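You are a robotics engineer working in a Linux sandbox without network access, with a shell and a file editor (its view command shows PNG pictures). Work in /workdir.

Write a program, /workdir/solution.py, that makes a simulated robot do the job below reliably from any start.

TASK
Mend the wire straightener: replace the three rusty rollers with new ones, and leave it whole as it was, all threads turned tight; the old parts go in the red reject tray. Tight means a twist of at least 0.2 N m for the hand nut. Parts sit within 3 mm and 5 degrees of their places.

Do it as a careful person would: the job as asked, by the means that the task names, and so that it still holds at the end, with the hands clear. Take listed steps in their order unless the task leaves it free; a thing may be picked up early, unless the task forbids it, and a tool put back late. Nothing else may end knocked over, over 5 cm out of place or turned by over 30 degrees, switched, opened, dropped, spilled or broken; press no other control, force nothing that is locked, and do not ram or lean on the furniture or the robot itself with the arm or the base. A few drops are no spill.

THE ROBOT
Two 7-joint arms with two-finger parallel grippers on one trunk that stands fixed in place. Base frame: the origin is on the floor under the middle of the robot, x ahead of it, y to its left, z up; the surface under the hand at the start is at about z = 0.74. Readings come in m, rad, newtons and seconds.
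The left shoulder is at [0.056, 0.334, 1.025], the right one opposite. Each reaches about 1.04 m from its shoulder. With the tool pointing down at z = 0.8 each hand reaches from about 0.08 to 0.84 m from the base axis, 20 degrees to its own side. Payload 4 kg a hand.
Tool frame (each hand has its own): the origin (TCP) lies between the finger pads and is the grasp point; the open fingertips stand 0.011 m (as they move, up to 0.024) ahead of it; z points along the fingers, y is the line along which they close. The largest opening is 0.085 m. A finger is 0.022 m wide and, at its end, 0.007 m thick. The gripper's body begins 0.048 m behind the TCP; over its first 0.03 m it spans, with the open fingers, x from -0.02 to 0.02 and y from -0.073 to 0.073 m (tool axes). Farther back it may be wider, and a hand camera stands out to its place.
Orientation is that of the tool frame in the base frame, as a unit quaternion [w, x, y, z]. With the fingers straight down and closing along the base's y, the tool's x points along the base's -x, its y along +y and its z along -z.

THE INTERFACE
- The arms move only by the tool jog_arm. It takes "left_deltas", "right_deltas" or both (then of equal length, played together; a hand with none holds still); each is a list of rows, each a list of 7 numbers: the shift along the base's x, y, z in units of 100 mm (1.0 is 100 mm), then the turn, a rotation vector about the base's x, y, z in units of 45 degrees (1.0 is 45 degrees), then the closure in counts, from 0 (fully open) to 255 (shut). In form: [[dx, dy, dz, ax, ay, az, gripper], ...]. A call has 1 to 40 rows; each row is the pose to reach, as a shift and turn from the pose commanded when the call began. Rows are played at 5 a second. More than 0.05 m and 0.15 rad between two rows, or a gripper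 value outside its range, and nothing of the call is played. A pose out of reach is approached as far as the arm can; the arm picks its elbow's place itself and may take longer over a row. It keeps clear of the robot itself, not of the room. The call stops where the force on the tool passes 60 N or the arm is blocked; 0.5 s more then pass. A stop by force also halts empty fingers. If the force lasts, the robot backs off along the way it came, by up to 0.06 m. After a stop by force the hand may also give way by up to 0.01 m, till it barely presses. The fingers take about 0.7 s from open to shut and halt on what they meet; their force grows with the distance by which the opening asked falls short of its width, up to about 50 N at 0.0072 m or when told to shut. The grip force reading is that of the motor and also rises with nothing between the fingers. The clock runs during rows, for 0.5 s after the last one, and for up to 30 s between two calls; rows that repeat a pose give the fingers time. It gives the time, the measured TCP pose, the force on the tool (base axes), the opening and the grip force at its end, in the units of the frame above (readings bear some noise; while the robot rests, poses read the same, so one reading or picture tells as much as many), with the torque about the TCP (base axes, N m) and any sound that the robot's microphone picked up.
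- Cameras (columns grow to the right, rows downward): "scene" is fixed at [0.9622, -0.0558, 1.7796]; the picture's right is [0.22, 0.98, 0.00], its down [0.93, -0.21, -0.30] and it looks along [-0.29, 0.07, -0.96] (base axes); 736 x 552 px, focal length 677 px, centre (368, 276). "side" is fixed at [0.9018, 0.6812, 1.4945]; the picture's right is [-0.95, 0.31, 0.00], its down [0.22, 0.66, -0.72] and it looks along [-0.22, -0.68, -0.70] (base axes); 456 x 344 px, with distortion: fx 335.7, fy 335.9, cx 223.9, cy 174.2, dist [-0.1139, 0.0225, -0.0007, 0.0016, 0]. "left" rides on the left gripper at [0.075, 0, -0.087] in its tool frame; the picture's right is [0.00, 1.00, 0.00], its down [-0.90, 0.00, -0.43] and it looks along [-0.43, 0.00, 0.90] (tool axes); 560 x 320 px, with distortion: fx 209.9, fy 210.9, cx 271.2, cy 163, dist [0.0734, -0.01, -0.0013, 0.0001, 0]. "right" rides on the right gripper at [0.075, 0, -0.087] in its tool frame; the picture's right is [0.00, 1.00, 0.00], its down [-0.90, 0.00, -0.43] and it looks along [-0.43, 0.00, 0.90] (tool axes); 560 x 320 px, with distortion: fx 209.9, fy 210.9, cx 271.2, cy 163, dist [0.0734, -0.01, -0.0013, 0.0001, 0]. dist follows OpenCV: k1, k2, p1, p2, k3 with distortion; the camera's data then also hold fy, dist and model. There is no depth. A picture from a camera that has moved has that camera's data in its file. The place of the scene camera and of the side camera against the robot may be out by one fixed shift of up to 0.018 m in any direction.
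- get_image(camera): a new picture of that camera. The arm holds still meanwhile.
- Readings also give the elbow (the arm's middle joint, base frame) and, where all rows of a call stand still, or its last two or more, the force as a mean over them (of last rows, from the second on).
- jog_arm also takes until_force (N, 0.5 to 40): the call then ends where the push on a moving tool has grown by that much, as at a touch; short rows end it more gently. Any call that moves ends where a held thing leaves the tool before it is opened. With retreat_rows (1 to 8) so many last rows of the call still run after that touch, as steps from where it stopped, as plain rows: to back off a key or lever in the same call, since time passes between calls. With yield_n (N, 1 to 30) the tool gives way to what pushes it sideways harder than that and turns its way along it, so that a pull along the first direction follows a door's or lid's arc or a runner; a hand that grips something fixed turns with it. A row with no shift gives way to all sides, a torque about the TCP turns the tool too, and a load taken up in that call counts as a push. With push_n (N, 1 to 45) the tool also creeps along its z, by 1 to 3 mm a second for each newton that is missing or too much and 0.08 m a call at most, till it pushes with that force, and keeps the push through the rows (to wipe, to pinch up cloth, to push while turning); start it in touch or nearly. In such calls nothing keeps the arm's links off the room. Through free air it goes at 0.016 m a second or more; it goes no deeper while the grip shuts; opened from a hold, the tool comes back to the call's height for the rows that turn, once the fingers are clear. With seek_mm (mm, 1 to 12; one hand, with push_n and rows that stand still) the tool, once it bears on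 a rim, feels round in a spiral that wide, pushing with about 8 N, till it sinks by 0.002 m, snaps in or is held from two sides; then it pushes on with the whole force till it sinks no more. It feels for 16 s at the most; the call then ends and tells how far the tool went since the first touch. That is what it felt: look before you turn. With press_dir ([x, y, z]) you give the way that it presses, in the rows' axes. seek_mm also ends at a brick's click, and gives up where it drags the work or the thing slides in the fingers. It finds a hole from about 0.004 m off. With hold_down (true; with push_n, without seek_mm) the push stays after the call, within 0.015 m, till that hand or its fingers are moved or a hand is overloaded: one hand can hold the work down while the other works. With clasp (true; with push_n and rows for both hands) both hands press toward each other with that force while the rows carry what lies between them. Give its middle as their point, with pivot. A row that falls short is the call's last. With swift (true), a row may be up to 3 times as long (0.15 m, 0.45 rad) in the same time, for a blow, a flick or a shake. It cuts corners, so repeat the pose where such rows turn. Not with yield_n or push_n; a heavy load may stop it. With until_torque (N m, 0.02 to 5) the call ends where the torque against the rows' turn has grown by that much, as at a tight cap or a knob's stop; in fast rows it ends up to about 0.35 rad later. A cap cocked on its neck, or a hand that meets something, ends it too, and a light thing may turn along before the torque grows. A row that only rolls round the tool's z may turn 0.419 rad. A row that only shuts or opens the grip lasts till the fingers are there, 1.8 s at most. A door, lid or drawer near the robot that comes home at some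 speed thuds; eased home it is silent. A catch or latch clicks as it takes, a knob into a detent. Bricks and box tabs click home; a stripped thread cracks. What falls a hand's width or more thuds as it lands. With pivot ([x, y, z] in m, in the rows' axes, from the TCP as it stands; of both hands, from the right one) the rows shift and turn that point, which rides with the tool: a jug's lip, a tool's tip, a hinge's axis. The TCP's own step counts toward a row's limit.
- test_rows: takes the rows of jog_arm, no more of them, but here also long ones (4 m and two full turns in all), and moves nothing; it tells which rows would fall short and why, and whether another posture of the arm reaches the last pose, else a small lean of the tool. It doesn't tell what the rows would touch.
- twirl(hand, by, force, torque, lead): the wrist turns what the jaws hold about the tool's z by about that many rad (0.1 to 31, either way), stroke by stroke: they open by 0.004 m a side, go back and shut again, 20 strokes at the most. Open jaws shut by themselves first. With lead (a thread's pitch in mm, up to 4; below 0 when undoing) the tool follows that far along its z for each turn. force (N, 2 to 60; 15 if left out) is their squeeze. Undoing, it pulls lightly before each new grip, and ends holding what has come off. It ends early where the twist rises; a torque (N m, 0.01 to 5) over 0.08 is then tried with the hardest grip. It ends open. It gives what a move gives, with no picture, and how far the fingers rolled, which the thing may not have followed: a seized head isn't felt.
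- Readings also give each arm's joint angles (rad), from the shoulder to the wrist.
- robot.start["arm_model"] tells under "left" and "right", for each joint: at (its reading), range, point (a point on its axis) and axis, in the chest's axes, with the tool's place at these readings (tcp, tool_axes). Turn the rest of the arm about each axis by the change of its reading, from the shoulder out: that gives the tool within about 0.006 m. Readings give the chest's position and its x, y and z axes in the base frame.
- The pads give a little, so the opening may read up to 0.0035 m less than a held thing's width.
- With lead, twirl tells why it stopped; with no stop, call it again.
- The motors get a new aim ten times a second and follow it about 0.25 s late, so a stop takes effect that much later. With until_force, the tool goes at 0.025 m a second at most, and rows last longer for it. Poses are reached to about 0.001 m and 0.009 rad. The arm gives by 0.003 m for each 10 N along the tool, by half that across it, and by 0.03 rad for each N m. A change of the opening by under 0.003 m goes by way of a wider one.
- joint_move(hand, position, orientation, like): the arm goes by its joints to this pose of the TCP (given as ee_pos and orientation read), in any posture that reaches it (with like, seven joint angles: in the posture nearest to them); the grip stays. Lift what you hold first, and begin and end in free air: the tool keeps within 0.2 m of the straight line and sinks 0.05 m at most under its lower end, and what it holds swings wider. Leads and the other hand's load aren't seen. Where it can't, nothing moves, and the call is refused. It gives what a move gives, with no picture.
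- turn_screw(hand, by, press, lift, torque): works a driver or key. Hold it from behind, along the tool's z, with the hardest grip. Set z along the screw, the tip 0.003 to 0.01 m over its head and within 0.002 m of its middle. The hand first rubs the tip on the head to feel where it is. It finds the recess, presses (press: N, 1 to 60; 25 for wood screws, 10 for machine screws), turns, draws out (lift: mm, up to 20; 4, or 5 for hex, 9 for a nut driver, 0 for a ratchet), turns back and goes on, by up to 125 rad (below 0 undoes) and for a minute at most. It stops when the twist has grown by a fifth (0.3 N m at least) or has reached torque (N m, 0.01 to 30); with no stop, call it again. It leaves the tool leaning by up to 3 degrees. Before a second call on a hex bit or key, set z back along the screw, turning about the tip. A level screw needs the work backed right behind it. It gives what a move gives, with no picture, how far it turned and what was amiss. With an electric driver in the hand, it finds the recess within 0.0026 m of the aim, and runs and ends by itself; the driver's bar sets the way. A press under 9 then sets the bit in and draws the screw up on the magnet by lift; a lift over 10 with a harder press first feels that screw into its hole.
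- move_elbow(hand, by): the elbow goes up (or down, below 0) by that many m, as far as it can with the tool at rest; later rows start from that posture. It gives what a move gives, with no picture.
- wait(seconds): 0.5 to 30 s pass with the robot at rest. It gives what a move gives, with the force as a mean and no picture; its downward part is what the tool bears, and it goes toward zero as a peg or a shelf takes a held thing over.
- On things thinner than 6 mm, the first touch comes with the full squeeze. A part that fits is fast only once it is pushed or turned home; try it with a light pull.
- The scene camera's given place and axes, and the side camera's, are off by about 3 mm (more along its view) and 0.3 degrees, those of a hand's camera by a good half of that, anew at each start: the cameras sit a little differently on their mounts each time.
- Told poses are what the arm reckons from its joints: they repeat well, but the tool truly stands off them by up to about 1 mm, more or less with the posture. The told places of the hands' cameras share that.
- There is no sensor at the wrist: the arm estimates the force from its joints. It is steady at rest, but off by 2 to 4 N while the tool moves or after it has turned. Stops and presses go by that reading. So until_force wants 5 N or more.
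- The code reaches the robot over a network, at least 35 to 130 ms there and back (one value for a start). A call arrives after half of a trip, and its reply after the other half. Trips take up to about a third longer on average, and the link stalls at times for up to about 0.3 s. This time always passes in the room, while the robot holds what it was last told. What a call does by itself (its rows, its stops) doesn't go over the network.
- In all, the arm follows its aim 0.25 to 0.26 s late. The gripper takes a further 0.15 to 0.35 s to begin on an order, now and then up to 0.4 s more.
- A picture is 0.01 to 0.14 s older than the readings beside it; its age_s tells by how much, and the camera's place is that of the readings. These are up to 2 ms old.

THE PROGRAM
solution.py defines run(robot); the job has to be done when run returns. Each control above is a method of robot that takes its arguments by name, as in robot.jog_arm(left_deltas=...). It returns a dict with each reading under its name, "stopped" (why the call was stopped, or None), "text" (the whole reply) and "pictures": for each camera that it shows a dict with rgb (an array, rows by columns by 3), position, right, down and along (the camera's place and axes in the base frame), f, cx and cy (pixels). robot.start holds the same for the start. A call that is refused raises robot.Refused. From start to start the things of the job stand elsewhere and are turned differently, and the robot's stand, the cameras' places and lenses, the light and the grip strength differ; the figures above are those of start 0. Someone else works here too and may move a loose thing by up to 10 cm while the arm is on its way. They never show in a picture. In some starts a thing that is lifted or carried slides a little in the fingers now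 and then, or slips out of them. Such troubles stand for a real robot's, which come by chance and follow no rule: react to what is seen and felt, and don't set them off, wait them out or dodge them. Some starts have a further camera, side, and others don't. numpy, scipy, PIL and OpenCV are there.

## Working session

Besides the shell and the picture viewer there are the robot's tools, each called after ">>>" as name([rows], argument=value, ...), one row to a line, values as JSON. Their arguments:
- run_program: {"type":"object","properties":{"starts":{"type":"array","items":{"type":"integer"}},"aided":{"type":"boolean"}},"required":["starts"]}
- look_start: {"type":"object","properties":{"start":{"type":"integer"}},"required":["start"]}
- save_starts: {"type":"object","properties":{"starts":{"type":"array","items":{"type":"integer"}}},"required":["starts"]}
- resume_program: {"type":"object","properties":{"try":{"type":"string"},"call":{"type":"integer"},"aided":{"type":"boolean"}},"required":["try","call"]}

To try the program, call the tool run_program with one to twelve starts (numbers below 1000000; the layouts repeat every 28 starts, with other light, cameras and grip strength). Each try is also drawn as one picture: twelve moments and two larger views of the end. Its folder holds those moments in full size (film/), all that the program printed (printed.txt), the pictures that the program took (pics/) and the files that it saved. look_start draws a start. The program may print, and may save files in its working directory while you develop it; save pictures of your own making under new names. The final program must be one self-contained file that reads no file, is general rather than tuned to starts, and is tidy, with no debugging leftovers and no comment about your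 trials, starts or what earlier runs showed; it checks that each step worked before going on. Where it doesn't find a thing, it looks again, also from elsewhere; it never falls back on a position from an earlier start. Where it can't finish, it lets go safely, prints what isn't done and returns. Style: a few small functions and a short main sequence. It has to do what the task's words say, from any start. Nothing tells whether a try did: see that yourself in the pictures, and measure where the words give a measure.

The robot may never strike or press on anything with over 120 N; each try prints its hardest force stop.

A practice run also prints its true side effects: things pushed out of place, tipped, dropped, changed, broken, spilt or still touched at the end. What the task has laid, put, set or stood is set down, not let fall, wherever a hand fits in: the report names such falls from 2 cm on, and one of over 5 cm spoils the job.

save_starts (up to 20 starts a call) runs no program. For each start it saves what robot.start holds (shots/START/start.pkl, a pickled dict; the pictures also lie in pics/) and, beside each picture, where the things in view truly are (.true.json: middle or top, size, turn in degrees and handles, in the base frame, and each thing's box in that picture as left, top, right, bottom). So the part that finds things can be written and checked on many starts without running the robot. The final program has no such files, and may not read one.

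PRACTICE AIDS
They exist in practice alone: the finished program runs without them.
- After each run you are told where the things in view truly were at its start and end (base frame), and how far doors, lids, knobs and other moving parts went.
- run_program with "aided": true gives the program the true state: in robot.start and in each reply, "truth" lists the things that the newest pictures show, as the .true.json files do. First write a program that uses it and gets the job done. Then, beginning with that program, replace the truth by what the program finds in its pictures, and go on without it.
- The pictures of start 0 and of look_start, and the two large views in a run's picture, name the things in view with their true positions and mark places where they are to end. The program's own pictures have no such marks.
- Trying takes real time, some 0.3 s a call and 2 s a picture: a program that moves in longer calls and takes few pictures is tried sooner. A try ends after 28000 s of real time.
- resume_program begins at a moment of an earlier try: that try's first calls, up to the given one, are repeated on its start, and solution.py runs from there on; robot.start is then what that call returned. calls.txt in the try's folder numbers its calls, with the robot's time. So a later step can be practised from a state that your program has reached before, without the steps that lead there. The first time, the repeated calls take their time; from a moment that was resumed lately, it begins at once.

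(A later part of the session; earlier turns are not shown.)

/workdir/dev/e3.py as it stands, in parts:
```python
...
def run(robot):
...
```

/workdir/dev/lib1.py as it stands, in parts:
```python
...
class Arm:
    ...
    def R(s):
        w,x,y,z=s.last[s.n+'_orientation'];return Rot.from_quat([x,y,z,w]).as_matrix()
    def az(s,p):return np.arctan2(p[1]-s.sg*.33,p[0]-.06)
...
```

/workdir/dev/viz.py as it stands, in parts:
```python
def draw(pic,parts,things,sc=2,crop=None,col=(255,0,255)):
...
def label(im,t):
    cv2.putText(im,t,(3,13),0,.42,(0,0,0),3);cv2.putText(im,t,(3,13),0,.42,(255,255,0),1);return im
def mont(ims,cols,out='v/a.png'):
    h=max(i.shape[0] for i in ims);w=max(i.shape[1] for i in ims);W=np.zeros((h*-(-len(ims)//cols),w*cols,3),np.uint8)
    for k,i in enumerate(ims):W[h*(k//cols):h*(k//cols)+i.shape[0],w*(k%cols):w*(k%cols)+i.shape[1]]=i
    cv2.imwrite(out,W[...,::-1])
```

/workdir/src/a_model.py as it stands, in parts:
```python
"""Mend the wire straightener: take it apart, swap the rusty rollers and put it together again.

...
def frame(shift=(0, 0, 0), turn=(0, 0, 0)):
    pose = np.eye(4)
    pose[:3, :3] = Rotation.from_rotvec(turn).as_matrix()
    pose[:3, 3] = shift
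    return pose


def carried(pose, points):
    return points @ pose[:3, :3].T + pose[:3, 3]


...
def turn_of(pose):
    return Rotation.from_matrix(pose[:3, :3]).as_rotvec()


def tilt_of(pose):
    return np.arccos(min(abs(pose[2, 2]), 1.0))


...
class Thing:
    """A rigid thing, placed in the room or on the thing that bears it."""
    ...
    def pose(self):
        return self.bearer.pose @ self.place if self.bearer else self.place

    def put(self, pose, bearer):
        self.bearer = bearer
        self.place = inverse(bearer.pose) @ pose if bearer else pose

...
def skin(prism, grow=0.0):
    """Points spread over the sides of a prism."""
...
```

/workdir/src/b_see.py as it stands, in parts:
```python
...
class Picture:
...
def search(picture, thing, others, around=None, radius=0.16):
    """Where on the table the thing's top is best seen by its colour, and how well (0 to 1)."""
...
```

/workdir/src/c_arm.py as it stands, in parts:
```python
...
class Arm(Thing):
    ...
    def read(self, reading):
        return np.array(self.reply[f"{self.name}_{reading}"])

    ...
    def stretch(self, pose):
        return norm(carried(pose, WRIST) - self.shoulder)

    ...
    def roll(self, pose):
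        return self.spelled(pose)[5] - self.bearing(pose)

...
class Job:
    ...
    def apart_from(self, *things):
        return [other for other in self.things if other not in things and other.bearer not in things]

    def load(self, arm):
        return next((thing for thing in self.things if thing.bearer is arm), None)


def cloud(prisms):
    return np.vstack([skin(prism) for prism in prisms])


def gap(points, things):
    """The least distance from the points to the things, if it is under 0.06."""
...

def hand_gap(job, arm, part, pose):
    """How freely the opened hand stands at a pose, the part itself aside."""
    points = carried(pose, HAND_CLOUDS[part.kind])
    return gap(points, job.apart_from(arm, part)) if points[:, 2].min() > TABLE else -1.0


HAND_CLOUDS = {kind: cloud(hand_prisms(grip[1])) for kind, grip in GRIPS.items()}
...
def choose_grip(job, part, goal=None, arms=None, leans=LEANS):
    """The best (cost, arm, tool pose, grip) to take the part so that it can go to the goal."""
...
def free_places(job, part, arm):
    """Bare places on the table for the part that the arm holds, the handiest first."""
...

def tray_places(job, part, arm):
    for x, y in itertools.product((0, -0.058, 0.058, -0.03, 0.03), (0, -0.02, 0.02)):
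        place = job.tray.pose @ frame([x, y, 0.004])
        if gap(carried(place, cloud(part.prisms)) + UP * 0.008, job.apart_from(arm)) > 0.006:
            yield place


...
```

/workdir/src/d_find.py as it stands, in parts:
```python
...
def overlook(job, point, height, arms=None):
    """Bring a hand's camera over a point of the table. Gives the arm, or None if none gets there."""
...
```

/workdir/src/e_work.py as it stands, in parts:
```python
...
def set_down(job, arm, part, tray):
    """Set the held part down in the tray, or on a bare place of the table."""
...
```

```bash
cd /workdir; cat src/e_work.py; cat dev/common.py dev/viz.py dev/mont.py dev/layouts.py
```

```text
# ---------------------------------------------------------------- handling

# How far above its seat a part first meets the pins or studs.
ENTRY = {"roller": 0.030, "long bar": 0.012, "short bar": 0.012, "guard": 0.016, "nut": 0.004}


def lies_clear(job, part):
    return gap(carried(part.pose, cloud(part.prisms)), job.apart_from(part, *job.arms)) > 0.006


def reach_for(job, part, goal, arms, leans):
    """Hover over the part and measure it, following it if it has moved. Gives arm, pose and grip."""
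    for _ in range(5):
        _, arm, pose, grip = choose_grip(job, part, goal, arms, leans)
        if arm is None:
            return None, None, None
        arm.opening = WIDE_OPEN
        travel(job, arm, shifted(pose, UP * HOVER))
        if part.bearer or lies_clear(job, part):
            stays = look(job, arm, part.bearer or part)
        else:
            stays = look_from_two_sides(job, arm, part)
        if stays:
            _, arm, pose, grip = choose_grip(job, part, goal, [arm], leans)
            if arm:
                return arm, pose, grip
    raise Trouble(f"cannot get a clear view of the {part.kind}")


def take(job, part, goal=None, arms=None, leans=LEANS):
    """Pick the part up so that it can go to the goal, by way of the table if need be."""
    for _ in range(3):
        arm, pose, grip = reach_for(job, part, goal, arms, leans)
        direct = arm is not None
        if not direct:
            arm, pose, grip = reach_for(job, part, None, None, LEANS)
        if arm is None:
            break
        flat = tilt_of(part.pose) < 0.1
        arm.opening = GRIPS[part.kind][1]
        travel(job, arm, shifted(pose, UP * 0.035))
        arm.rise(-0.035, 0.005, until_force=15)
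        arm.settle(pose)
        arm.grip(0)
        part.put(pose @ inverse(grip), arm)
        part.place[1, 3] = 0
        arm.rise(HOVER, 0.01)
        check_grip(job, arm)
        if direct and (flat or goal is None):
            return arm
        set_down(job, arm, part, None)
    raise Trouble(f"no hand can take the {part.kind}")


def let_go(arm, part, pose, bearer):
    part.put(pose, bearer)
    arm.grip(GRIPS[part.kind][1])
    arm.rise(HOVER)


def carry_over(job, arm, part, places, height):
    """Carry the part to hover over the first of the places where the hand has room."""
    for place in places:
        pose = stance(job, arm, part, place, inverse(part.place), 36 if part.round else 1)[1]
        if pose is not None:
            travel(job, arm, shifted(pose, UP * height))
            return pose @ part.place
    raise Trouble(f"no room to put the {part.kind}")


def set_down(job, arm, part, tray):
    """Set the held part down in the tray, or on a bare place of the table."""
    for _ in range(4):
        places = (tray_places if tray else free_places)(job, part, arm)
        place = carry_over(job, arm, part, places, 0.042 if tray else 0.025)
        picture = arm.picture()
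        align([picture], part, job.things, IN_HAND)
        if tray and not look(job, arm, tray, picture):
            continue
        arm.play(arm.line(arm.aim, shifted(place, UP * 0.022) @ inverse(part.place), 0.02))
        arm.lower(0.028)
        check_grip(job, arm)
        if part.pose[2, 3] < place[2, 3] + 0.005:
            return let_go(arm, part, place, tray)
        arm.rise(0.03)
    raise Trouble(f"cannot set the {part.kind} down")


def slide_on(job, arm, part, seat):
    """Lower the held part, which hovers over a seat of the body, onto it. True if it went home."""
    picture = arm.picture()
    align([picture], part, job.things, IN_HAND)
    if not look(job, arm, job.body, picture):
        return False
    goal, above = job.body.pose @ seat, ENTRY[part.kind] + 0.004
    arm.settle(shifted(goal, UP * above) @ inverse(part.place))
    arm.lower(above + 0.003)
    if part.pose[2, 3] > goal[2, 3] + 0.002:
        arm.play([arm.aim] * 2, push_n=8, seek_mm=3, press_dir=[0, 0, -1])
    check_grip(job, arm)
    if part.pose[2, 3] < goal[2, 3] + 0.002:
        return True
    arm.rise(goal[2, 3] + HOVER - part.pose[2, 3])
    return False


def sits_right(job, arm, part):
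    """Whether the hand's camera shows the part on its seat."""
    arm.grip(WIDE_OPEN)
    picture = arm.picture()
    look(job, arm, job.body, picture)
    seen = align([picture], part, job.things, ON_SEAT)
    return seen > WELL_SEEN and norm((part.place - part.seat)[:3, 3]) < 0.003 and tilt_of(part.place) < 0.05


def lay_aside(job, part):
    set_down(job, take(job, part), part, None)
    return True


def reject(job, part):
    set_down(job, take(job, part, job.tray.pose @ frame(UP * 0.025)), part, job.tray)
    return True


def refit(job, part):
    arm = take(job, part, job.body.pose @ part.seat)
    for _ in range(3):
        place = carry_over(job, arm, part, [job.body.pose @ part.seat], HOVER)
        if slide_on(job, arm, part, inverse(job.body.pose) @ place):
            let_go(arm, part, job.body.pose @ part.seat, job.body)
            if not sits_right(job, arm, part):
                return False
            part.place = part.seat
            return True
    set_down(job, arm, part, None)
    return False


# ---------------------------------------------------------------- nuts

RISE_PER_RAD = 0.00125 / (2 * np.pi)
THREAD = 38.0            # rad from the seat to where the thread ends
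LIGHT_GRIP = 0.023       # spins a free nut and slips on a seated one
TIGHT = 0.42             # N m


class Turner:
    """Turns a nut about its stud in strokes, with the hand leaning where its reach calls for it."""

    def __init__(self, job, nut):
        self.job, self.nut, self.height = job, nut, 0.0
        plans = []
        for self.lean, self.arm in itertools.product((0, 0.35, 0.5, 0.65), job.arms):
            for free, rolls in itertools.groupby(np.linspace(-2.8, 2.8, 57), self.has_room):
                rolls = list(rolls)
                if free and len(rolls) > 8:
                    worth = rolls[-1] - rolls[0] - self.lean - self.arm.stretch(self.pose(rolls[0]))
                    plans.append((worth, self.lean, self.arm, rolls[0], rolls[-1]))
        if not plans:
            raise Trouble("no hand can turn the nut")
        _, self.lean, self.arm, self.low, self.high = max(plans, key=lambda plan: plan[0])
        self.roll = self.low

    def place(self, roll):
        stud = self.job.body.pose @ self.nut.seat
        return frame(stud[:3, 3] + UP * self.height, UP * (self.arm.bearing(stud) + roll))

    def pose(self, roll):
        return self.place(roll) @ hold(self.nut, self.lean)

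    def has_room(self, roll):
        pose = self.pose(roll)
        return workable(self.arm, pose) and hand_gap(self.job, self.arm, self.nut, pose) > 0.0015

    def turn(self, roll, opening):
        """Set the fingers and swing to that roll, following the thread if they hold the nut."""
        if opening != self.arm.opening:
            self.arm.grip(opening)
        poses = []
        count = int(abs(roll - self.roll) / (0.14 if self.lean else 0.4)) + 1
        for step in np.linspace(self.roll, roll, count + 1)[1:]:
            if opening <= LIGHT_GRIP:
                self.height = np.clip(self.height + (step - self.roll) * RISE_PER_RAD, 0, 0.009)
            self.roll = step
            poses.append(self.pose(step))
        stopped = self.arm.play(poses)
        if stopped or self.arm.read("gripper_width") < LIGHT_GRIP + 0.0007:
            raise Trouble(f"the nut could not be turned ({stopped or 'it is not in the fingers'})")

    def comes_off(self):
        before = self.arm.pose[2, 3]
        self.arm.rise(0.004)
        if self.arm.pose[2, 3] > before + 0.0028:
            return True
        self.arm.rise(-0.004)
        return False

    def twists(self, steps, opening):
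        for _ in range(steps):
            self.turn(self.roll - 0.06, opening)
            yield self.arm.read("ft_torque")[2]

    def tighten(self):
        """Turn on in small steps with a firm grip. True once the twist has risen to TIGHT."""
        self.turn(min(self.high, self.low + 1.3), GRIPS["nut"][1])
        idle, felt = np.mean(list(self.twists(5, GRIPS["nut"][1]))[1:]), []
        for twist in self.twists(int((self.roll - self.low) / 0.06), 0):
            felt.append(twist - idle)
            if len(felt) > 3 and np.mean(felt[-3:]) > TIGHT:
                return True
        return False


def unscrew(job, nut):
    if nut.bearer is None:
        return True
    turner = Turner(job, nut)
    arm, opening = turner.arm, GRIPS["nut"][1]
    arm.opening = WIDE_OPEN
    turner.roll = (turner.low + turner.high) / 2
    travel(job, arm, shifted(turner.pose(turner.roll), UP * HOVER))
    if not look(job, arm, job.body):
        return False
    arm.opening = opening
    arm.play(arm.line(arm.aim, turner.pose(turner.roll), 0.012))
    for _ in range(int(1.5 * THREAD / (turner.high - turner.low)) + 1):
        turner.turn(turner.low, opening)
        turner.turn(turner.high, 0)
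        if turner.height > 0.85 * THREAD * RISE_PER_RAD and turner.comes_off():
            nut.put(arm.pose @ inverse(hold(nut, turner.lean)), arm)
            arm.rise(0.03)
            set_down(job, arm, nut, None)
            return True
    raise Trouble("the nut does not come off")


def screw_on(job, nut):
    turner = Turner(job, nut)
    arm, opening = take(job, nut, None, [turner.arm], [turner.lean]), GRIPS["nut"][1]
    turner.roll, turner.height = (turner.low + turner.high) / 2, THREAD * RISE_PER_RAD
    for _ in range(3):
        travel(job, arm, shifted(turner.pose(turner.roll), UP * (HOVER - turner.height)))
        if slide_on(job, arm, nut, inverse(job.body.pose) @ turner.place(turner.roll)):
            break
    else:
        set_down(job, arm, nut, None)
        return False
    nut.put(job.body.pose @ nut.seat, job.body)
    arm.grip(opening)
    arm.play(arm.line(arm.aim, turner.pose(turner.roll)))
    for _ in range(int(1.5 * THREAD / (turner.high - turner.low)) + 2):
        turner.turn(turner.low, LIGHT_GRIP)
        if turner.height == 0 and turner.tighten():
            let_go(arm, nut, nut.pose, job.body)
            if sits_right(job, arm, nut):
                return True
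            break
        turner.turn(turner.high, opening)
    raise Trouble("the nut does not go tight on its seat")


# ---------------------------------------------------------------- the job

def persist(step, job, part):
    """Do a step, and do it anew if it did not work out or the part slipped from the fingers."""
    for _ in range(5):
        try:
            if step(job, part):
                return
        except Slipped:
            find(job, part, part.pose[:3, 3])
    raise Trouble(f"{step.__name__} keeps failing for the {part.kind}")


def take_apart(job):
    for nut in job.nuts:
        persist(unscrew, job, nut)
    for part in [job.guard] + job.bars:
        persist(lay_aside, job, part)


def swap_rollers(job):
    rusty, spares = rusty_rollers(job), list(job.spares)
    for old in rusty:
        persist(reject, job, old)
    for old in rusty:
        new = min(spares, key=lambda spare: choose_grip(job, spare, job.body.pose @ old.seat)[0])
        spares.remove(new)
        new.seat = old.seat
        persist(refit, job, new)


def put_together(job):
    for part in job.bars + [job.guard]:
        persist(refit, job, part)
    for nut in job.nuts:
        persist(screw_on, job, nut)


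def run(robot):
    job = Job(robot)
    steps = [unfold, survey, take_apart, swap_rollers, put_together, go_home]
    for done, step in enumerate(steps):
        try:
            step(job)
        except (Trouble, robot.Refused) as trouble:
            print(f"Stopped: {trouble}. Not done:", ", ".join(s.__name__ for s in steps[done:]))
            return
    print("The rollers are replaced and the straightener is whole and tight.")
import pickle,glob,time,json,sys
for f in ('src/a_model.py','src/b_see.py','dev/viz.py'):exec(compile(open(f).read(),f,'exec'))
class Arm:pass
np.set_printoptions(precision=2,suppress=True,linewidth=200)
def assembly(pose):
    b=Thing('body',pose);mm=lambda *a:frame(np.array(a)/1000)
    return [b]+[Thing('roller',mm(x,y,24),b) for x,y in PINS]+[Thing('long bar',mm(0,20,42),b),Thing('short bar',mm(0,-20,42),b),Thing('guard',mm(0,0,55),b)]+[Thing('nut',mm(x,0,60),b) for x in STUDS]
def truebody(r):
    b=[t for t in r['truth'] if t['name']=='straightener body'][0];n=[t['centre'] for t in r['truth'] if t['name']=='hand nut']
    return frame([*b['centre'][:2],TABLE],UP*np.radians(b['yaw']))
def draw(pic,parts,things,sc=2,crop=None,col=(255,0,255)):
    im=cv2.resize(np.uint8(pic.data['rgb']),None,fx=sc,fy=sc,interpolation=cv2.INTER_CUBIC)
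    im=np.uint8(255*(im/255.)**0.75)
    for t in parts:
        P,_=visible_edges(pic,[t],things)
        for u,v in (pic.pixels(P)+.5)*sc-.5:cv2.circle(im,(int(round(u*16)),int(round(v*16))),10 if sc>2 else 4,col,-1,cv2.LINE_AA,4)
    if crop is not None:
        u,v=(pic.pixels(parts[0].pose[:3,3]+UP*.01)*sc).astype(int);w,h=crop
        im=np.pad(im,((h,h),(w,w),(0,0)));u=int(np.clip(u,0,im.shape[1]-2*w));v=int(np.clip(v,0,im.shape[0]-2*h));im=im[v+h//2:v+h//2+h,u+w//2:u+w//2+w]
    return np.ascontiguousarray(im)
def label(im,t):
    cv2.putText(im,t,(3,13),0,.42,(0,0,0),3);cv2.putText(im,t,(3,13),0,.42,(255,255,0),1);return im
def mont(ims,cols,out='v/a.png'):
    h=max(i.shape[0] for i in ims);w=max(i.shape[1] for i in ims);W=np.zeros((h*-(-len(ims)//cols),w*cols,3),np.uint8)
    for k,i in enumerate(ims):W[h*(k//cols):h*(k//cols)+i.shape[0],w*(k%cols):w*(k%cols)+i.shape[1]]=i
    cv2.imwrite(out,W[...,::-1])
import sys
from PIL import Image
# usage: mont.py out cols scale files... (file may be name:l,t,r,b)
out,cols,sc=sys.argv[1],int(sys.argv[2]),float(sys.argv[3]);ims=[]
for f in sys.argv[4:]:
    n,*c=f.split(':');im=Image.open(n).convert('RGB')
    if c:im=im.crop(tuple(map(int,c[0].split(','))))
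    ims.append(im.resize((int(im.width*sc),int(im.height*sc)),Image.BICUBIC))
w=max(i.width for i in ims);h=max(i.height for i in ims)
W=Image.new('RGB',(w*cols,h*-(-len(ims)//cols)))
for k,i in enumerate(ims):W.paste(i,(w*(k%cols),h*(k//cols)))
W.save(out)
exec(open('dev/common.py').read())
out={};ims=[]
for i in range(28):
    best=None
    cands=[(pickle.load(open(d+'/pics.pkl','rb'))[0]['pictures']['scene'],i) for d in glob.glob(f'runs/004_start{i}')]+[(pickle.load(open(f'shots/{j}/start.pkl','rb'))['pictures']['scene'],j) for j in (i,)]
    data,j=cands[0]
    th={}
    for f in glob.glob(f'shots/{j}/pics/*.true.json'):
        for t in json.load(open(f))['things']: th[(t['name'],tuple(t['centre']))]=t
    th=list(th.values());tb=truebody({'truth':th})
    m=np.zeros(6);pic=Picture(data,m);T=assembly(np.eye(4));p,s=search(pic,T[0],[]);fits=[]
    for q in (p,p@frame(turn=UP*np.pi)):
        T[0].put(q,None);fits.append((align([pic],T[0],T,(0.005, 0.005, 0.0007, 0.003, 0.003, 0.03)),T[0].pose))
    fits.sort(key=lambda f:-f[0]);e=inverse(tb)@fits[0][1]
    o=['body %.2f q %.2f/%.2f e %s %.1f'%(s,fits[0][0],fits[1][0],(e[:2,3]*1000).round(),np.degrees(turn_of(e)[2]))]
    T[0].put(tb,None);o.append('%.2f %s'%(align([pic],T[0],T,np.zeros(6),[0.01]*3+[0.003]*3),(m[:3]*1000).round()));L={'body':tb}
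    new=[t for t in th if t['name']=='grooved roller' and t['centre'][2]<.765];L['new']=new
    for k in ('sheet','tray','board','roller','roller','roller','roller'):
        t=Thing(k,np.eye(4));p,s=search(pic,t,T);t.put(p,None);T.append(t);L[k]=p
        o.append('%s %.2f'%(k[:2],s)+('/%.0f'%(1000*min(norm(p[:2,3]-n['centre'][:2]) for n in new)) if k=='roller' else ''))
    print(i,*o,L['sheet'][:2,3],round(np.degrees(np.arctan2(L['sheet'][1,0],L['sheet'][0,0]))));out[i]=L
pickle.dump(out,open('dev/layouts.pkl','wb'))
```

View /workdir/start0/pics/000_scene.png

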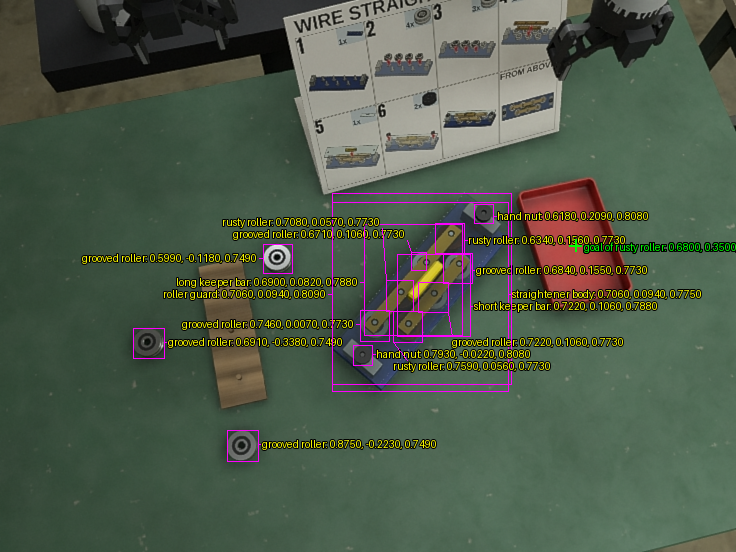

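```bash
cd /workdir; cat > dev/mock.py <<'EOF'
import pickle,glob,time,sys,traceback
for f in sorted(glob.glob('src/*.py')):exec(compile(open(f).read(),f,'exec'))
np.set_printoptions(precision=3,suppress=True,linewidth=200)
LAY=pickle.load(open('dev/layouts.pkl','rb'))
class Mock:
    class Refused(Exception):pass
    def __init__(s,i):
        st=pickle.load(open(f'shots/{i}/start.pkl','rb'));s.pics=st['pictures']
        for d in glob.glob(f'runs/004_start{i}'):s.pics=dict(s.pics,scene=pickle.load(open(d+'/pics.pkl','rb'))[0]['pictures']['scene'])
        s.pose={h:frame(st[h+'_ee_pos'],Rotation.from_quat(np.roll(st[h+'_orientation'],-1)).as_rotvec()) for h in('left','right')}
        s.w={'left':.0853,'right':.0853};s.t=0;s.tg=0;s.calls=0;s.npic=0;s.tw=0;s.start=s.reply();s.worst=(1,)
    def reply(s,**k):
        r={'stopped':None,'clock':s.t,'pictures':s.pics,'text':''}
        for h in s.pose:
            r[h+'_ee_pos']=s.pose[h][:3,3].copy();r[h+'_orientation']=np.roll(Rotation.from_matrix(s.pose[h][:3,:3]).as_quat(),1)
            r[h+'_gripper_width']=s.w[h];r[h+'_ft_torque']=[0,0,s.tw];r[h+'_force']=[0,0,0];r[h+'_mean force']=[0,0,0]
        r.update(k);return r
    def get_image(s,camera):s.npic+=1;s.t+=.3;return s.reply()
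    def wait(s,seconds):s.t+=seconds;return s.reply()
    def joint_move(s,hand,position,orientation,like=None):
        s.pose[hand]=frame(position,Rotation.from_quat(np.roll(orientation,-1)).as_rotvec());s.t+=4;return s.reply()
    def jog_arm(s,left_deltas=None,right_deltas=None,**o):
        h='left' if left_deltas else 'right';rows=np.array(left_deltas or right_deltas);P=s.pose[h];prev=P;s.calls+=1
        arm=JOB.arms[h=='right'];stop=None
        for r in rows:
            Q=frame(turn=r[3:6]*np.pi/4)@P;Q[:3,3]=P[:3,3]+r[:3]/10
            d=inverse(prev)@Q;a=turn_of(d)
            assert 0<=r[6]<=255
            assert norm(d[:3,3])<=.05 and (norm(a)<=.15 or (norm(a)<=.419 and norm(a[:2])<1e-3 and norm(d[:3,3])<.0005)),('row',d[:3,3],a)
            assert arm.stretch(Q)<.735 or s.calls<3,('reach',arm.stretch(Q))
            dt=max(.2,norm(a)/1.22,norm(d[:3,3])/.025 if 'until_force' in o else 0);s.t+=dt;s.tg+=dt*(r[6]>180);prev=Q
        s.t+=.6;s.tg+=.6*(r[6]>180);s.pose[h]=Q;w=.0853*(1-r[6]/255);s.tw=0
        tip=carried(Q,np.array([0,0,.014]))
        near=[t for t in JOB.things if t.kind in GRIPS and norm(carried(t.pose,UP*(GRIPS[t.kind][2]+.01))-tip)<.012]
        if near:
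            w=max(w,GRIPS[near[0].kind][0])
            if near[0].kind=='nut' and r[6]>250:s.tw=.6
        s.w[h]=w
        return s.reply(stopped=stop)
_Job=Job
class Job(_Job):
    def __init__(s,r):
        global JOB;JOB=s;_Job.__init__(s,r)
def align(pictures,thing,things,*a,**k):return .9
def spot(job,picture,thing,around=None):
    if thing in job.spares:
        n=L['new'][job.spares.index(thing)];c=np.array(n['centre']);t=np.radians(n['tilt']);ax=np.zeros(3)
        if t>.1:
            l=carried(inverse(L['board']),c);out=np.array([0,np.sign(l[1]),0.]) if abs(l[1])-.035>abs(l[0])-.115 else np.array([np.sign(l[0]),0,0.])
            ax=np.cross(UP,L['board'][:3,:3]@out)*t
        thing.put(frame(c,ax)@frame(-UP*.009),None)
    else:thing.put(L[thing.kind]@frame(turn=UP*np.pi*(thing.kind=='body')*0),None)
    return True
def _rusty(job):
    overlook(job,job.body.pose[:3,3],.16)
    for k in (1,3,4):job.rollers[k].kind='rusty roller'
    return [job.rollers[k] for k in (1,3,4)]
rusty_rollers=_rusty
_low=Arm.lower
def _lower(s,d):
    _low(s,d-(.006 if sys._getframe(1).f_code.co_name=='set_down' else .003));return 'touch'
Arm.lower=_lower
_take=take
def take(job,part,*a,**k):
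    arm=_take(job,part,*a,**k);NOTE.append('%s:%s%.1f'%(part.kind[:2],arm.name[0],tilt_of(arm.pose)) if tilt_of(arm.pose)>.1 else part.kind[:2]);return arm
_T=Turner
class Turner(_T):
    def __init__(s,j,n):_T.__init__(s,j,n);NOTE.append('N%s%.1f/%.1f'%(s.arm.name[0],s.lean,s.high-s.low))
if __name__=='__main__':
  for i in map(int,sys.argv[1:]) if sys.argv[1:] else range(28):
    L=LAY[i];r=Mock(i);t=time.process_time();NOTE=[];print(i,end=' ')
    try:run(r)
    except Exception:print(traceback.format_exc()[-900:])
    print('   sim %.0f grip %.0f calls %d pics %d cpu %.0f'%(r.t,r.tg,r.calls,r.npic,time.process_time()-t),*NOTE,flush=True)
EOF
timeout 500 python3 dev/mock.py 0 1 2 3
```

```text
0 ~~~^^^^^^^^^^
  File "src/c_arm.py", line 301, in check_grip
    raise Slipped
Slipped

During handling of the above exception, another exception occurred:

Traceback (most recent call last):
  File "/workdir/dev/mock.py", line 72, in <module>
    try:run(r)
        ~~~^^^
  File "src/e_work.py", line 306, in run
    step(job)
    ~~~~^^^^^
  File "src/e_work.py", line 278, in take_apart
    persist(unscrew, job, nut)
    ~~~~~~~^^^^^^^^^^^^^^^^^^^
  File "src/e_work.py", line 272, in persist
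    find(job, part, part.pose[:3, 3])
    ~~~~^^^^^^^^^^^^^^^^^^^^^^^^^^^^^
  File "src/d_find.py", line 44, in find
    if spot(job, scene_picture(job), thing, around):
       ~~~~^^^^^^^^^^^^^^^^^^^^^^^^^^^^^^^^^^^^^^^^
  File "/workdir/dev/mock.py", line 52, in spot
    else:thing.put(L[thing.kind]@frame(turn=UP*np.pi*(thing.kind=='body')*0),None)
                   ~^^^^^^^^^^^^
KeyError: 'nut'

   sim 203 grip 80 calls 83 pics 13 cpu 2 Nr0.7/2.0
1 ~~~^^^^^^^^^^
  File "src/c_arm.py", line 301, in check_grip
    raise Slipped
Slipped

During handling of the above exception, another exception occurred:

Traceback (most recent call last):
  File "/workdir/dev/mock.py", line 72, in <module>
    try:run(r)
        ~~~^^^
  File "src/e_work.py", line 306, in run
    step(job)
    ~~~~^^^^^
  File "src/e_work.py", line 278, in take_apart
    persist(unscrew, job, nut)
    ~~~~~~~^^^^^^^^^^^^^^^^^^^
  File "src/e_work.py", line 272, in persist
    find(job, part, part.pose[:3, 3])
    ~~~~^^^^^^^^^^^^^^^^^^^^^^^^^^^^^
  File "src/d_find.py", line 44, in find
    if spot(job, scene_picture(job), thing, around):
       ~~~~^^^^^^^^^^^^^^^^^^^^^^^^^^^^^^^^^^^^^^^^
  File "/workdir/dev/mock.py", line 52, in spot
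    else:thing.put(L[thing.kind]@frame(turn=UP*np.pi*(thing.kind=='body')*0),None)
                   ~^^^^^^^^^^^^
KeyError: 'nut'

   sim 126 grip 44 calls 39 pics 13 cpu 3 Nr0.0/5.6
2 ~~~^^^^^^^^^^
  File "src/c_arm.py", line 301, in check_grip
    raise Slipped
Slipped

During handling of the above exception, another exception occurred:

Traceback (most recent call last):
  File "/workdir/dev/mock.py", line 72, in <module>
    try:run(r)
        ~~~^^^
  File "src/e_work.py", line 306, in run
    step(job)
    ~~~~^^^^^
  File "src/e_work.py", line 278, in take_apart
    persist(unscrew, job, nut)
    ~~~~~~~^^^^^^^^^^^^^^^^^^^
  File "src/e_work.py", line 272, in persist
    find(job, part, part.pose[:3, 3])
    ~~~~^^^^^^^^^^^^^^^^^^^^^^^^^^^^^
  File "src/d_find.py", line 44, in find
    if spot(job, scene_picture(job), thing, around):
       ~~~~^^^^^^^^^^^^^^^^^^^^^^^^^^^^^^^^^^^^^^^^
  File "/workdir/dev/mock.py", line 52, in spot
    else:thing.put(L[thing.kind]@frame(turn=UP*np.pi*(thing.kind=='body')*0),None)
                   ~^^^^^^^^^^^^
KeyError: 'nut'

   sim 188 grip 73 calls 67 pics 13 cpu 2 Nr0.3/2.6
3 ~~~^^^^^^^^^^
  File "src/c_arm.py", line 301, in check_grip
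    raise Slipped
Slipped

During handling of the above exception, another exception occurred:

Traceback (most recent call last):
  File "/workdir/dev/mock.py", line 72, in <module>
    try:run(r)
        ~~~^^^
  File "src/e_work.py", line 306, in run
    step(job)
    ~~~~^^^^^
  File "src/e_work.py", line 278, in take_apart
    persist(unscrew, job, nut)
    ~~~~~~~^^^^^^^^^^^^^^^^^^^
  File "src/e_work.py", line 272, in persist
    find(job, part, part.pose[:3, 3])
    ~~~~^^^^^^^^^^^^^^^^^^^^^^^^^^^^^
  File "src/d_find.py", line 44, in find
    if spot(job, scene_picture(job), thing, around):
       ~~~~^^^^^^^^^^^^^^^^^^^^^^^^^^^^^^^^^^^^^^^^
  File "/workdir/dev/mock.py", line 52, in spot
    else:thing.put(L[thing.kind]@frame(turn=UP*np.pi*(thing.kind=='body')*0),None)
                   ~^^^^^^^^^^^^
KeyError: 'nut'

   sim 127 grip 44 calls 39 pics 13 cpu 3 Nr0.0/5.6
```

```bash
cd /workdir; sed -i 's/near=\[t for t in JOB.things if t.kind in GRIPS and norm(\(.*\))<.012\]/near=[t for t in JOB.things if t.kind in GRIPS and (t.bearer is arm or norm(\1)<.012)]/; s/format_exc()\[-900:\]/format_exc()[-500:]/' dev/mock.py; (OMP_NUM_THREADS=1 timeout 550 python3 dev/mock.py 0 1 2 > /tmp/m1 2>&1 & OMP_NUM_THREADS=1 timeout 550 python3 dev/mock.py 3 4 5 > /tmp/m2 2>&1; wait; cat /tmp/m1 /tmp/m2)
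```

```text
0 Stopped: no hand can take the long bar. Not done: put_together, go_home
   sim 517 grip 230 calls 255 pics 42 cpu 30 Nr0.7/2.0 Nl0.0/5.6 gu lo sh ru ru ru:l0.2 ro ro:r0.3 ro:r0.3
1 Stopped: no room to put the rusty roller. Not done: swap_rollers, put_together, go_home
   sim 333 grip 142 calls 141 pics 26 cpu 21 Nr0.0/5.6 Nl0.0/5.1 gu lo sh ru:r0.4 ru:r0.4 ru:r0.4
2 Stopped: the nut could not be turned (it is not in the fingers). Not done: put_together, go_home
   sim 541 grip 239 calls 257 pics 48 cpu 40 Nr0.3/2.6 Nl0.0/5.6 gu lo sh ru:l0.2 ru ru:l0.2 ro ro ro:r0.2 lo sh gu Nl0.7/2.2 nu:l0.6
3 The rollers are replaced and the straightener is whole and tight.
   sim 783 grip 355 calls 371 pics 53 cpu 33 Nr0.0/5.6 Nl0.0/5.6 gu lo sh ru:r0.4 ru:r0.3 ru:r0.4 ro ro ro:r0.2 lo sh gu Nl0.5/2.6 nu:l0.5 Nl0.0/5.6 nu
4 Stopped: no room to put the rusty roller. Not done: swap_rollers, put_together, go_home
   sim 373 grip 156 calls 150 pics 26 cpu 17 Nl0.3/3.6 Nr0.0/5.6 gu lo sh ru:l0.3 ru:l0.3 ru:l0.3
5 The rollers are replaced and the straightener is whole and tight.
   sim 826 grip 371 calls 382 pics 51 cpu 25 Nr0.0/5.6 Nl0.3/2.8 gu lo sh ru:l0.2 ru ru ro ro:r0.2 ro:r0.5 lo sh gu Nr0.0/5.6 nu Nl0.3/2.8 nu:l0.4
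```

```bash
cd /workdir; python3 - <<'EOF'
import re
p='src/c_arm.py';s=open(p).read()
s=s.replace('''def hand_gap(job, arm, part, pose):
    """How freely the opened hand stands at a pose, the part itself aside."""
    points = carried(pose, HAND_CLOUDS[part.kind])
    return gap(points, job.apart_from(arm, part)) if''','''def hand_gap(job, part, pose):
    """How freely the opened hand stands at a pose, the part itself aside."""
    points = carried(pose, HAND_CLOUDS[part.kind])
    return gap(points, job.apart_from(part, *job.arms)) if''')
s=s.replace('hand_gap(job, arm, part, pose)','hand_gap(job, part, pose)')
s=s.replace('''def tray_places(job, part, arm):
    for x, y in itertools.product((0, -0.058, 0.058, -0.03, 0.03), (0, -0.02, 0.02)):
        place = job.tray.pose @ frame([x, y, 0.004])
        if gap(carried(place, cloud(part.prisms)) + UP * 0.008, job.apart_from(arm)) > 0.006:''','''def tray_places(job, part):
    for x, y in itertools.product((0, -0.058, 0.058, -0.03, 0.03), (0, -0.02, 0.02)):
        place = job.tray.pose @ frame([x, y, 0.004])
        if gap(carried(place, cloud(part.prisms)) + UP * 0.008, job.apart_from(*job.arms)) > 0.006:''')
open(p,'w').write(s)
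p='src/e_work.py';s=open(p).read()
s=s.replace('hand_gap(self.job, self.arm, self.nut, pose)','hand_gap(self.job, self.nut, pose)')
s=s.replace('''places = (tray_places if tray else free_places)(job, part, arm)''','''places = tray_places(job, part) if tray else free_places(job, part, arm)''')
s=s.replace('''    set_down(job, take(job, part, job.tray.pose @ frame(UP * 0.025)), part, job.tray)''','''    goal = min(itertools.islice(tray_places(job, part), 0, 9, 3), default=None,
               key=lambda place: choose_grip(job, part, place)[0])
    set_down(job, take(job, part, goal), part, job.tray)''')
open(p,'w').write(s)
EOF
sed -i 's/-tip)<.012)/-tip)<.016)/' dev/mock.py
cat > dev/mockall.sh <<'EOF'
cd /workdir; export OMP_NUM_THREADS=1
python3 dev/mock.py $(seq 0 2 27) > /tmp/m1 2>&1 & python3 dev/mock.py $(seq 1 2 27) > /tmp/m2 2>&1; wait
cat /tmp/m1 /tmp/m2 | sed 's/The rollers are replaced.*/OK/' | perl -0pe 's/OK\n +/OK /g' 
EOF
head -c 600 runs/005_start*/calls.txt | head -20; bash dev/mockall.sh
```

```text
==> runs/005_start0/calls.txt <==
1 1.2 s jog_arm
2 5.9 s joint_move
3 10.3 s joint_move
4 10.3 s get_image
5 13.7 s jog_arm
6 15.4 s jog_arm
7 15.5 s get_image
8 15.6 s get_image
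9 17.6 s jog_arm
10 18.7 s jog_arm
11 20.1 s jog_arm
12 23.2 s jog_arm
13 24.4 s jog_arm
14 27.6 s jog_arm
15 28.9 s jog_arm
16 32.1 s jog_arm
17 33.3 s jog_arm
18 36.5 s jog_arm
19 38.0 s jog_armdev/mockall.sh: line 3: perl: command not found
```

```bash
cd /workdir; sed -i "s/ | perl.*/ | sed -z 's\/OK\\\\n  *\/OK \/g'/" dev/mockall.sh; tail -1 dev/mockall.sh > /tmp/x.sh; bash /tmp/x.sh
```

```text
0 OK sim 866 grip 390 calls 422 pics 51 cpu 37 Nr0.7/2.0 Nl0.0/5.6 gu lo sh ru ru ru:l0.2 ro ro:r0.3 ro:r0.3 lo sh gu Nr0.7/2.0 nu:r0.6 Nl0.0/5.6 nu
2 OK sim 838 grip 377 calls 391 pics 52 cpu 39 Nr0.3/2.6 Nl0.0/5.6 gu lo sh ru ru ru:l0.2 ro ro ro:r0.2 lo sh gu Nr0.3/2.6 nu:r0.4 Nl0.0/5.6 nu
4 Stopped: no hand can take the roller. Not done: swap_rollers, put_together, go_home
   sim 399 grip 169 calls 181 pics 36 cpu 29 Nl0.0/5.6 Nr0.0/5.6 gu lo sh ru:r0.2 ru ru:r0.2 ro ro:l0.3
6 OK sim 706 grip 314 calls 330 pics 51 cpu 38 Nr0.0/5.6 Nl0.0/5.6 gu lo sh ru ru ru ro ro ro:r0.3 lo sh gu Nr0.0/5.6 nu Nl0.0/5.6 nu
8 OK sim 713 grip 312 calls 330 pics 51 cpu 39 Nr0.0/5.6 Nl0.0/5.6 gu lo sh ru ru ru:l0.2 ro ro:r0.2 ro:r0.4 lo sh gu Nr0.0/5.6 nu Nl0.0/5.6 nu
10 Stopped: no hand can take the roller. Not done: swap_rollers, put_together, go_home
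   sim 385 grip 165 calls 168 pics 33 cpu 40 Nr0.0/5.6 Nl0.0/5.6 gu lo sh ru:l0.2 ru ru:r0.4 ro ro:r0.3
12 OK sim 738 grip 329 calls 342 pics 54 cpu 48 Nr0.0/5.6 Nl0.0/5.6 gu lo sh ru ru ru:l0.2 ro ro:r0.2 ro:r0.3 lo sh gu Nr0.0/5.6 nu Nl0.0/5.6 nu
14 OK sim 738 grip 321 calls 346 pics 54 cpu 36 Nr0.0/5.6 Nl0.0/5.6 gu lo sh ru ru ru ro ro ro:r0.5 lo sh gu Nr0.0/5.6 nu Nl0.0/5.6 nu
16 Stopped: no clear way for the right arm. Not done: take_apart, swap_rollers, put_together, go_home
   sim 232 grip 97 calls 81 pics 16 cpu 14 Nr0.0/5.6 Nl0.0/5.6 gu
18 OK sim 715 grip 315 calls 330 pics 51 cpu 35 Nr0.0/5.6 Nl0.0/5.6 gu lo sh:r0.2 ru:l0.2 ru ru:l0.5 ro ro:r0.2 ro:r0.3 lo sh:r0.2 gu Nr0.0/5.6 nu Nl0.0/5.6 nu
20 OK sim 700 grip 306 calls 331 pics 51 cpu 24 Nl0.0/5.6 Nr0.0/5.6 gu lo:l0.2 sh ru:r0.4 ru ru:r0.3 ro ro:l0.2 ro:l0.9 lo:l0.2 sh gu Nl0.0/5.6 nu Nr0.0/5.6 nu
22 Stopped: no room to put the guard. Not done: take_apart, swap_rollers, put_together, go_home
   sim 227 grip 96 calls 80 pics 16 cpu 5 Nr0.0/5.6 Nl0.0/5.6 gu
24 OK sim 732 grip 315 calls 337 pics 52 cpu 47 Nr0.0/5.6 Nl0.0/5.6 gu lo sh ru ru ru ro ro:l0.2 ro:r0.3 lo sh gu Nr0.0/5.6 nu Nl0.0/5.6 nu
26 OK sim 716 grip 311 calls 331 pics 52 cpu 35 Nr0.0/5.6 Nl0.0/5.6 gu lo sh:r0.2 ru:l0.2 ru ru:r0.3 ro ro:r0.2 ro:r0.5 lo sh:r0.2 gu Nr0.0/5.6 nu Nl0.0/5.6 nu
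1 OK sim 729 grip 321 calls 348 pics 54 cpu 47 Nr0.0/5.6 Nl0.0/5.1 gu lo sh ru ru ru:l0.2 ro ro ro:r0.2 lo sh gu Nr0.0/5.6 nu Nl0.0/5.1 nu
3 OK sim 708 grip 312 calls 330 pics 51 cpu 38 Nr0.0/5.6 Nl0.0/5.6 gu lo sh ru ru ru:r0.2 ro ro ro:r0.2 lo sh gu Nr0.0/5.6 nu Nl0.0/5.6 nu
5 OK sim 826 grip 372 calls 382 pics 51 cpu 33 Nr0.0/5.6 Nl0.3/2.8 gu lo sh ru ru ru ro ro:r0.2 ro:r0.5 lo sh gu Nr0.0/5.6 nu Nl0.3/2.8 nu:l0.4
7 OK sim 709 grip 311 calls 332 pics 51 cpu 37 Nr0.0/5.6 Nl0.0/5.6 gu lo sh ru ru ru ro ro ro:r0.2 lo sh gu Nr0.0/5.6 nu Nl0.0/5.6 nu
9 OK sim 837 grip 383 calls 395 pics 51 cpu 32 Nr0.7/2.4 Nr0.0/5.6 gu lo sh ru:r0.2 ru ru:l0.2 ro ro ro:r0.2 lo sh gu Nr0.7/2.4 nu:r0.6 Nr0.0/5.6 nu
11 OK sim 714 grip 318 calls 330 pics 51 cpu 41 Nr0.0/5.6 Nl0.0/5.6 gu lo sh ru ru ru:l0.2 ro ro ro:r0.5 lo sh gu Nr0.0/5.6 nu Nl0.0/5.6 nu
13 OK sim 702 grip 312 calls 330 pics 51 cpu 41 Nr0.0/5.6 Nl0.0/5.6 gu lo sh ru ru ru ro ro ro:r0.2 lo sh gu Nr0.0/5.6 nu Nl0.0/5.6 nu
15 OK sim 706 grip 305 calls 333 pics 51 cpu 31 Nl0.0/5.6 Nr0.0/5.6 gu lo:r0.2 sh ru:r0.2 ru ru:r0.2 ro:l0.2 ro:r0.3 ro:l0.4 lo:r0.2 sh gu Nl0.0/5.6 nu Nr0.0/5.6 nu
17 OK sim 713 grip 313 calls 331 pics 52 cpu 41 Nr0.0/5.6 Nl0.0/5.6 gu lo sh ru ru ru ro ro ro lo sh gu Nr0.0/5.6 nu Nl0.0/5.6 nu
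19 OK sim 850 grip 379 calls 400 pics 51 cpu 35 Nr0.7/2.4 Nl0.0/5.6 gu lo sh ru:r0.2 ru ru:l0.2 ro ro ro:r0.3 lo sh gu Nr0.7/2.4 nu:r0.6 Nl0.0/5.6 nu
21 OK sim 731 grip 325 calls 342 pics 54 cpu 43 Nr0.0/5.6 Nl0.0/5.6 gu lo sh ru:r0.2 ru ru:l0.3 ro ro ro:r0.5 lo sh gu Nr0.0/5.6 nu Nl0.0/5.6 nu
23 OK sim 708 grip 309 calls 333 pics 52 cpu 34 Nr0.0/5.6 Nl0.0/5.6 gu lo sh ru ru ru ro ro ro:r0.3 lo sh gu Nr0.0/5.6 nu Nl0.0/5.6 nu
25 OK sim 705 grip 311 calls 330 pics 51 cpu 41 Nr0.0/5.6 Nl0.0/5.6 gu lo sh ru ru ru ro ro:r0.2 ro:r0.3 lo sh gu Nr0.0/5.6 nu Nl0.0/5.6 nu
27 OK sim 705 grip 308 calls 333 pics 53 cpu 36 Nl0.0/5.6 Nr0.0/5.6 gu lo sh ru:r0.2 ru ru:r0.2 ro ro ro:l0.2 lo sh gu Nl0.0/5.6 nu Nr0.0/5.6 nu
```

```bash
cd /workdir; cat >> dev/viz.py <<'EOF'
def plan(job,sc=420):
    px=lambda P:np.int32(np.c_[(P[:,1]+.75)*sc,(P[:,0]-.2)*sc])
    im=np.full((int(.95*sc),int(1.5*sc),3),40,np.uint8)
    if job.bare is not None:
        for u,v in px(GRID[job.bare>0]):im[v-1:v+2,u-1:u+2]=(40,90,60)
    C={'body':(60,60,255),'tray':(255,0,0),'sheet':(255,255,255),'board':(200,140,60),'hand':(255,0,255),'guard':(0,255,255),'rusty roller':(255,120,0)}
    for t in job.things:
        for p in t.prisms:cv2.polylines(im,[cv2.convexHull(px(carried(t.pose,skin(p))))],True,C.get(t.kind,(220,220,120)),1)
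    return im
EOF
python3 - <<'EOF'
s=open('/workdir/dev/mock.py').read()
s=s.replace("  for i in map(int","  exec(open('dev/viz.py').read());IMS=[]\n  for i in map(int")
s+="    IMS.append(label(plan(JOB),str(i)))\n  if len(IMS)<7:mont(IMS,2,'v/a.png')\n"
open('/workdir/dev/mock.py','w').write(s)
EOF
python3 dev/mock.py 4 10 16 22 >/dev/null; python3 -c "
import pickle
L=pickle.load(open('dev/layouts.pkl','rb'))
for i in (4,10):print([(n['centre'],n['tilt']) for n in L[i]['new']])"
```

```text
[([0.539, 0.353, 0.749], 0), ([0.84, 0.096, 0.749], 0), ([0.812, 0.421, 0.755], 17)]
[([0.604, -0.466, 0.749], 0), ([0.521, -0.238, 0.749], 0), ([0.867, -0.32, 0.749], 0)]
```

View /workdir/v/a.png

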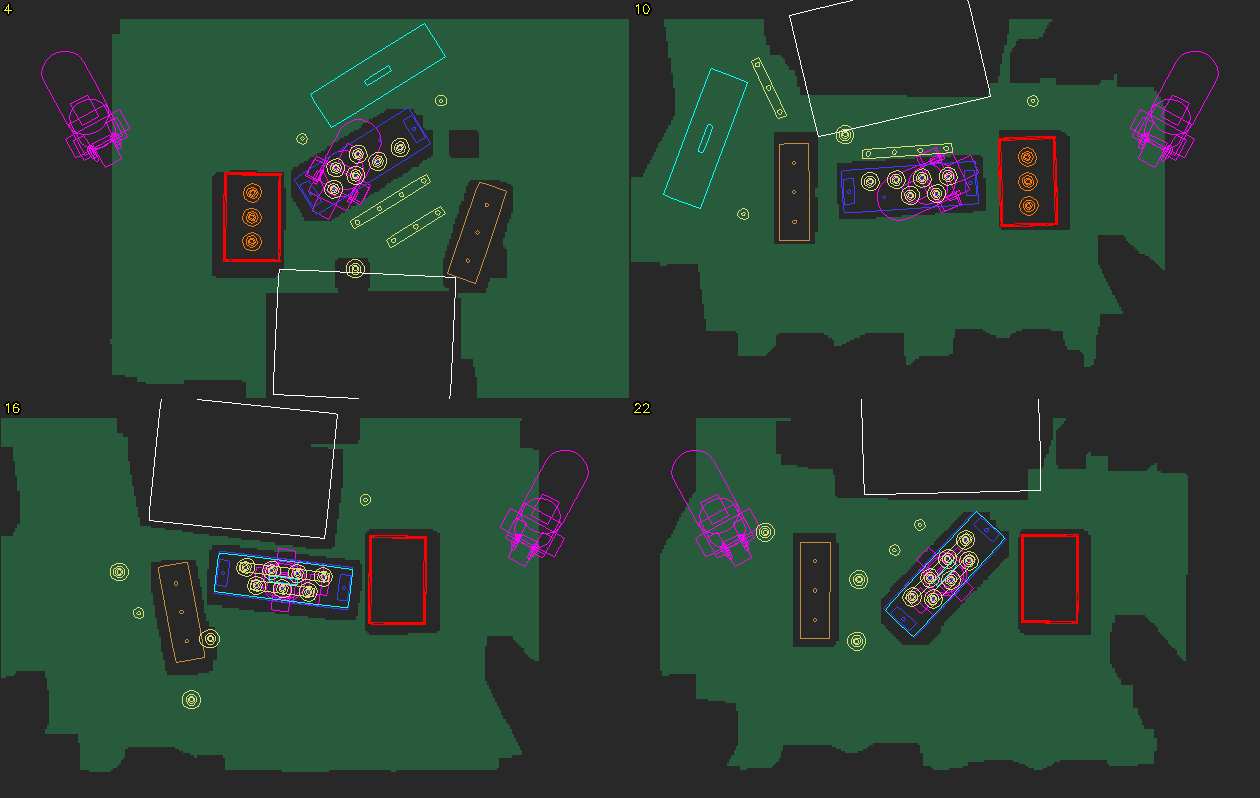

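```bash
cd /workdir; ls -d runs/*; cat > t.py <<'EOF'
exec(open('dev/common.py').read())
L=pickle.load(open('dev/layouts.pkl','rb'));ims=[]
for i in (4,10,22,24,15,20):
    data=([pickle.load(open(d+'/pics.pkl','rb'))[0]['pictures']['scene'] for d in glob.glob(f'runs/004_start{i}')]+[pickle.load(open(f'shots/{i}/start.pkl','rb'))['pictures']['scene']])[0]
    pic=Picture(data,np.zeros(6));t=Thing('sheet',L[i]['sheet']);b=Thing('body',np.eye(4));b.put(search(pic,b,[])[0],None)
    ims.append(label(cv2.resize(draw(pic,[t,b],[],sc=1),None,fx=.7,fy=.7,interpolation=cv2.INTER_AREA),str(i)))
mont(ims,3)
EOF
python3 t.py
```

```text
runs/003_start27
runs/004_start0
runs/004_start1
runs/004_start12
runs/004_start14
runs/004_start15
runs/004_start20
runs/004_start21
runs/004_start24
runs/004_start27
runs/004_start32
runs/004_start4
runs/004_start8
runs/005_start0
runs/005_start10
runs/005_start36
runs/005_start8
```

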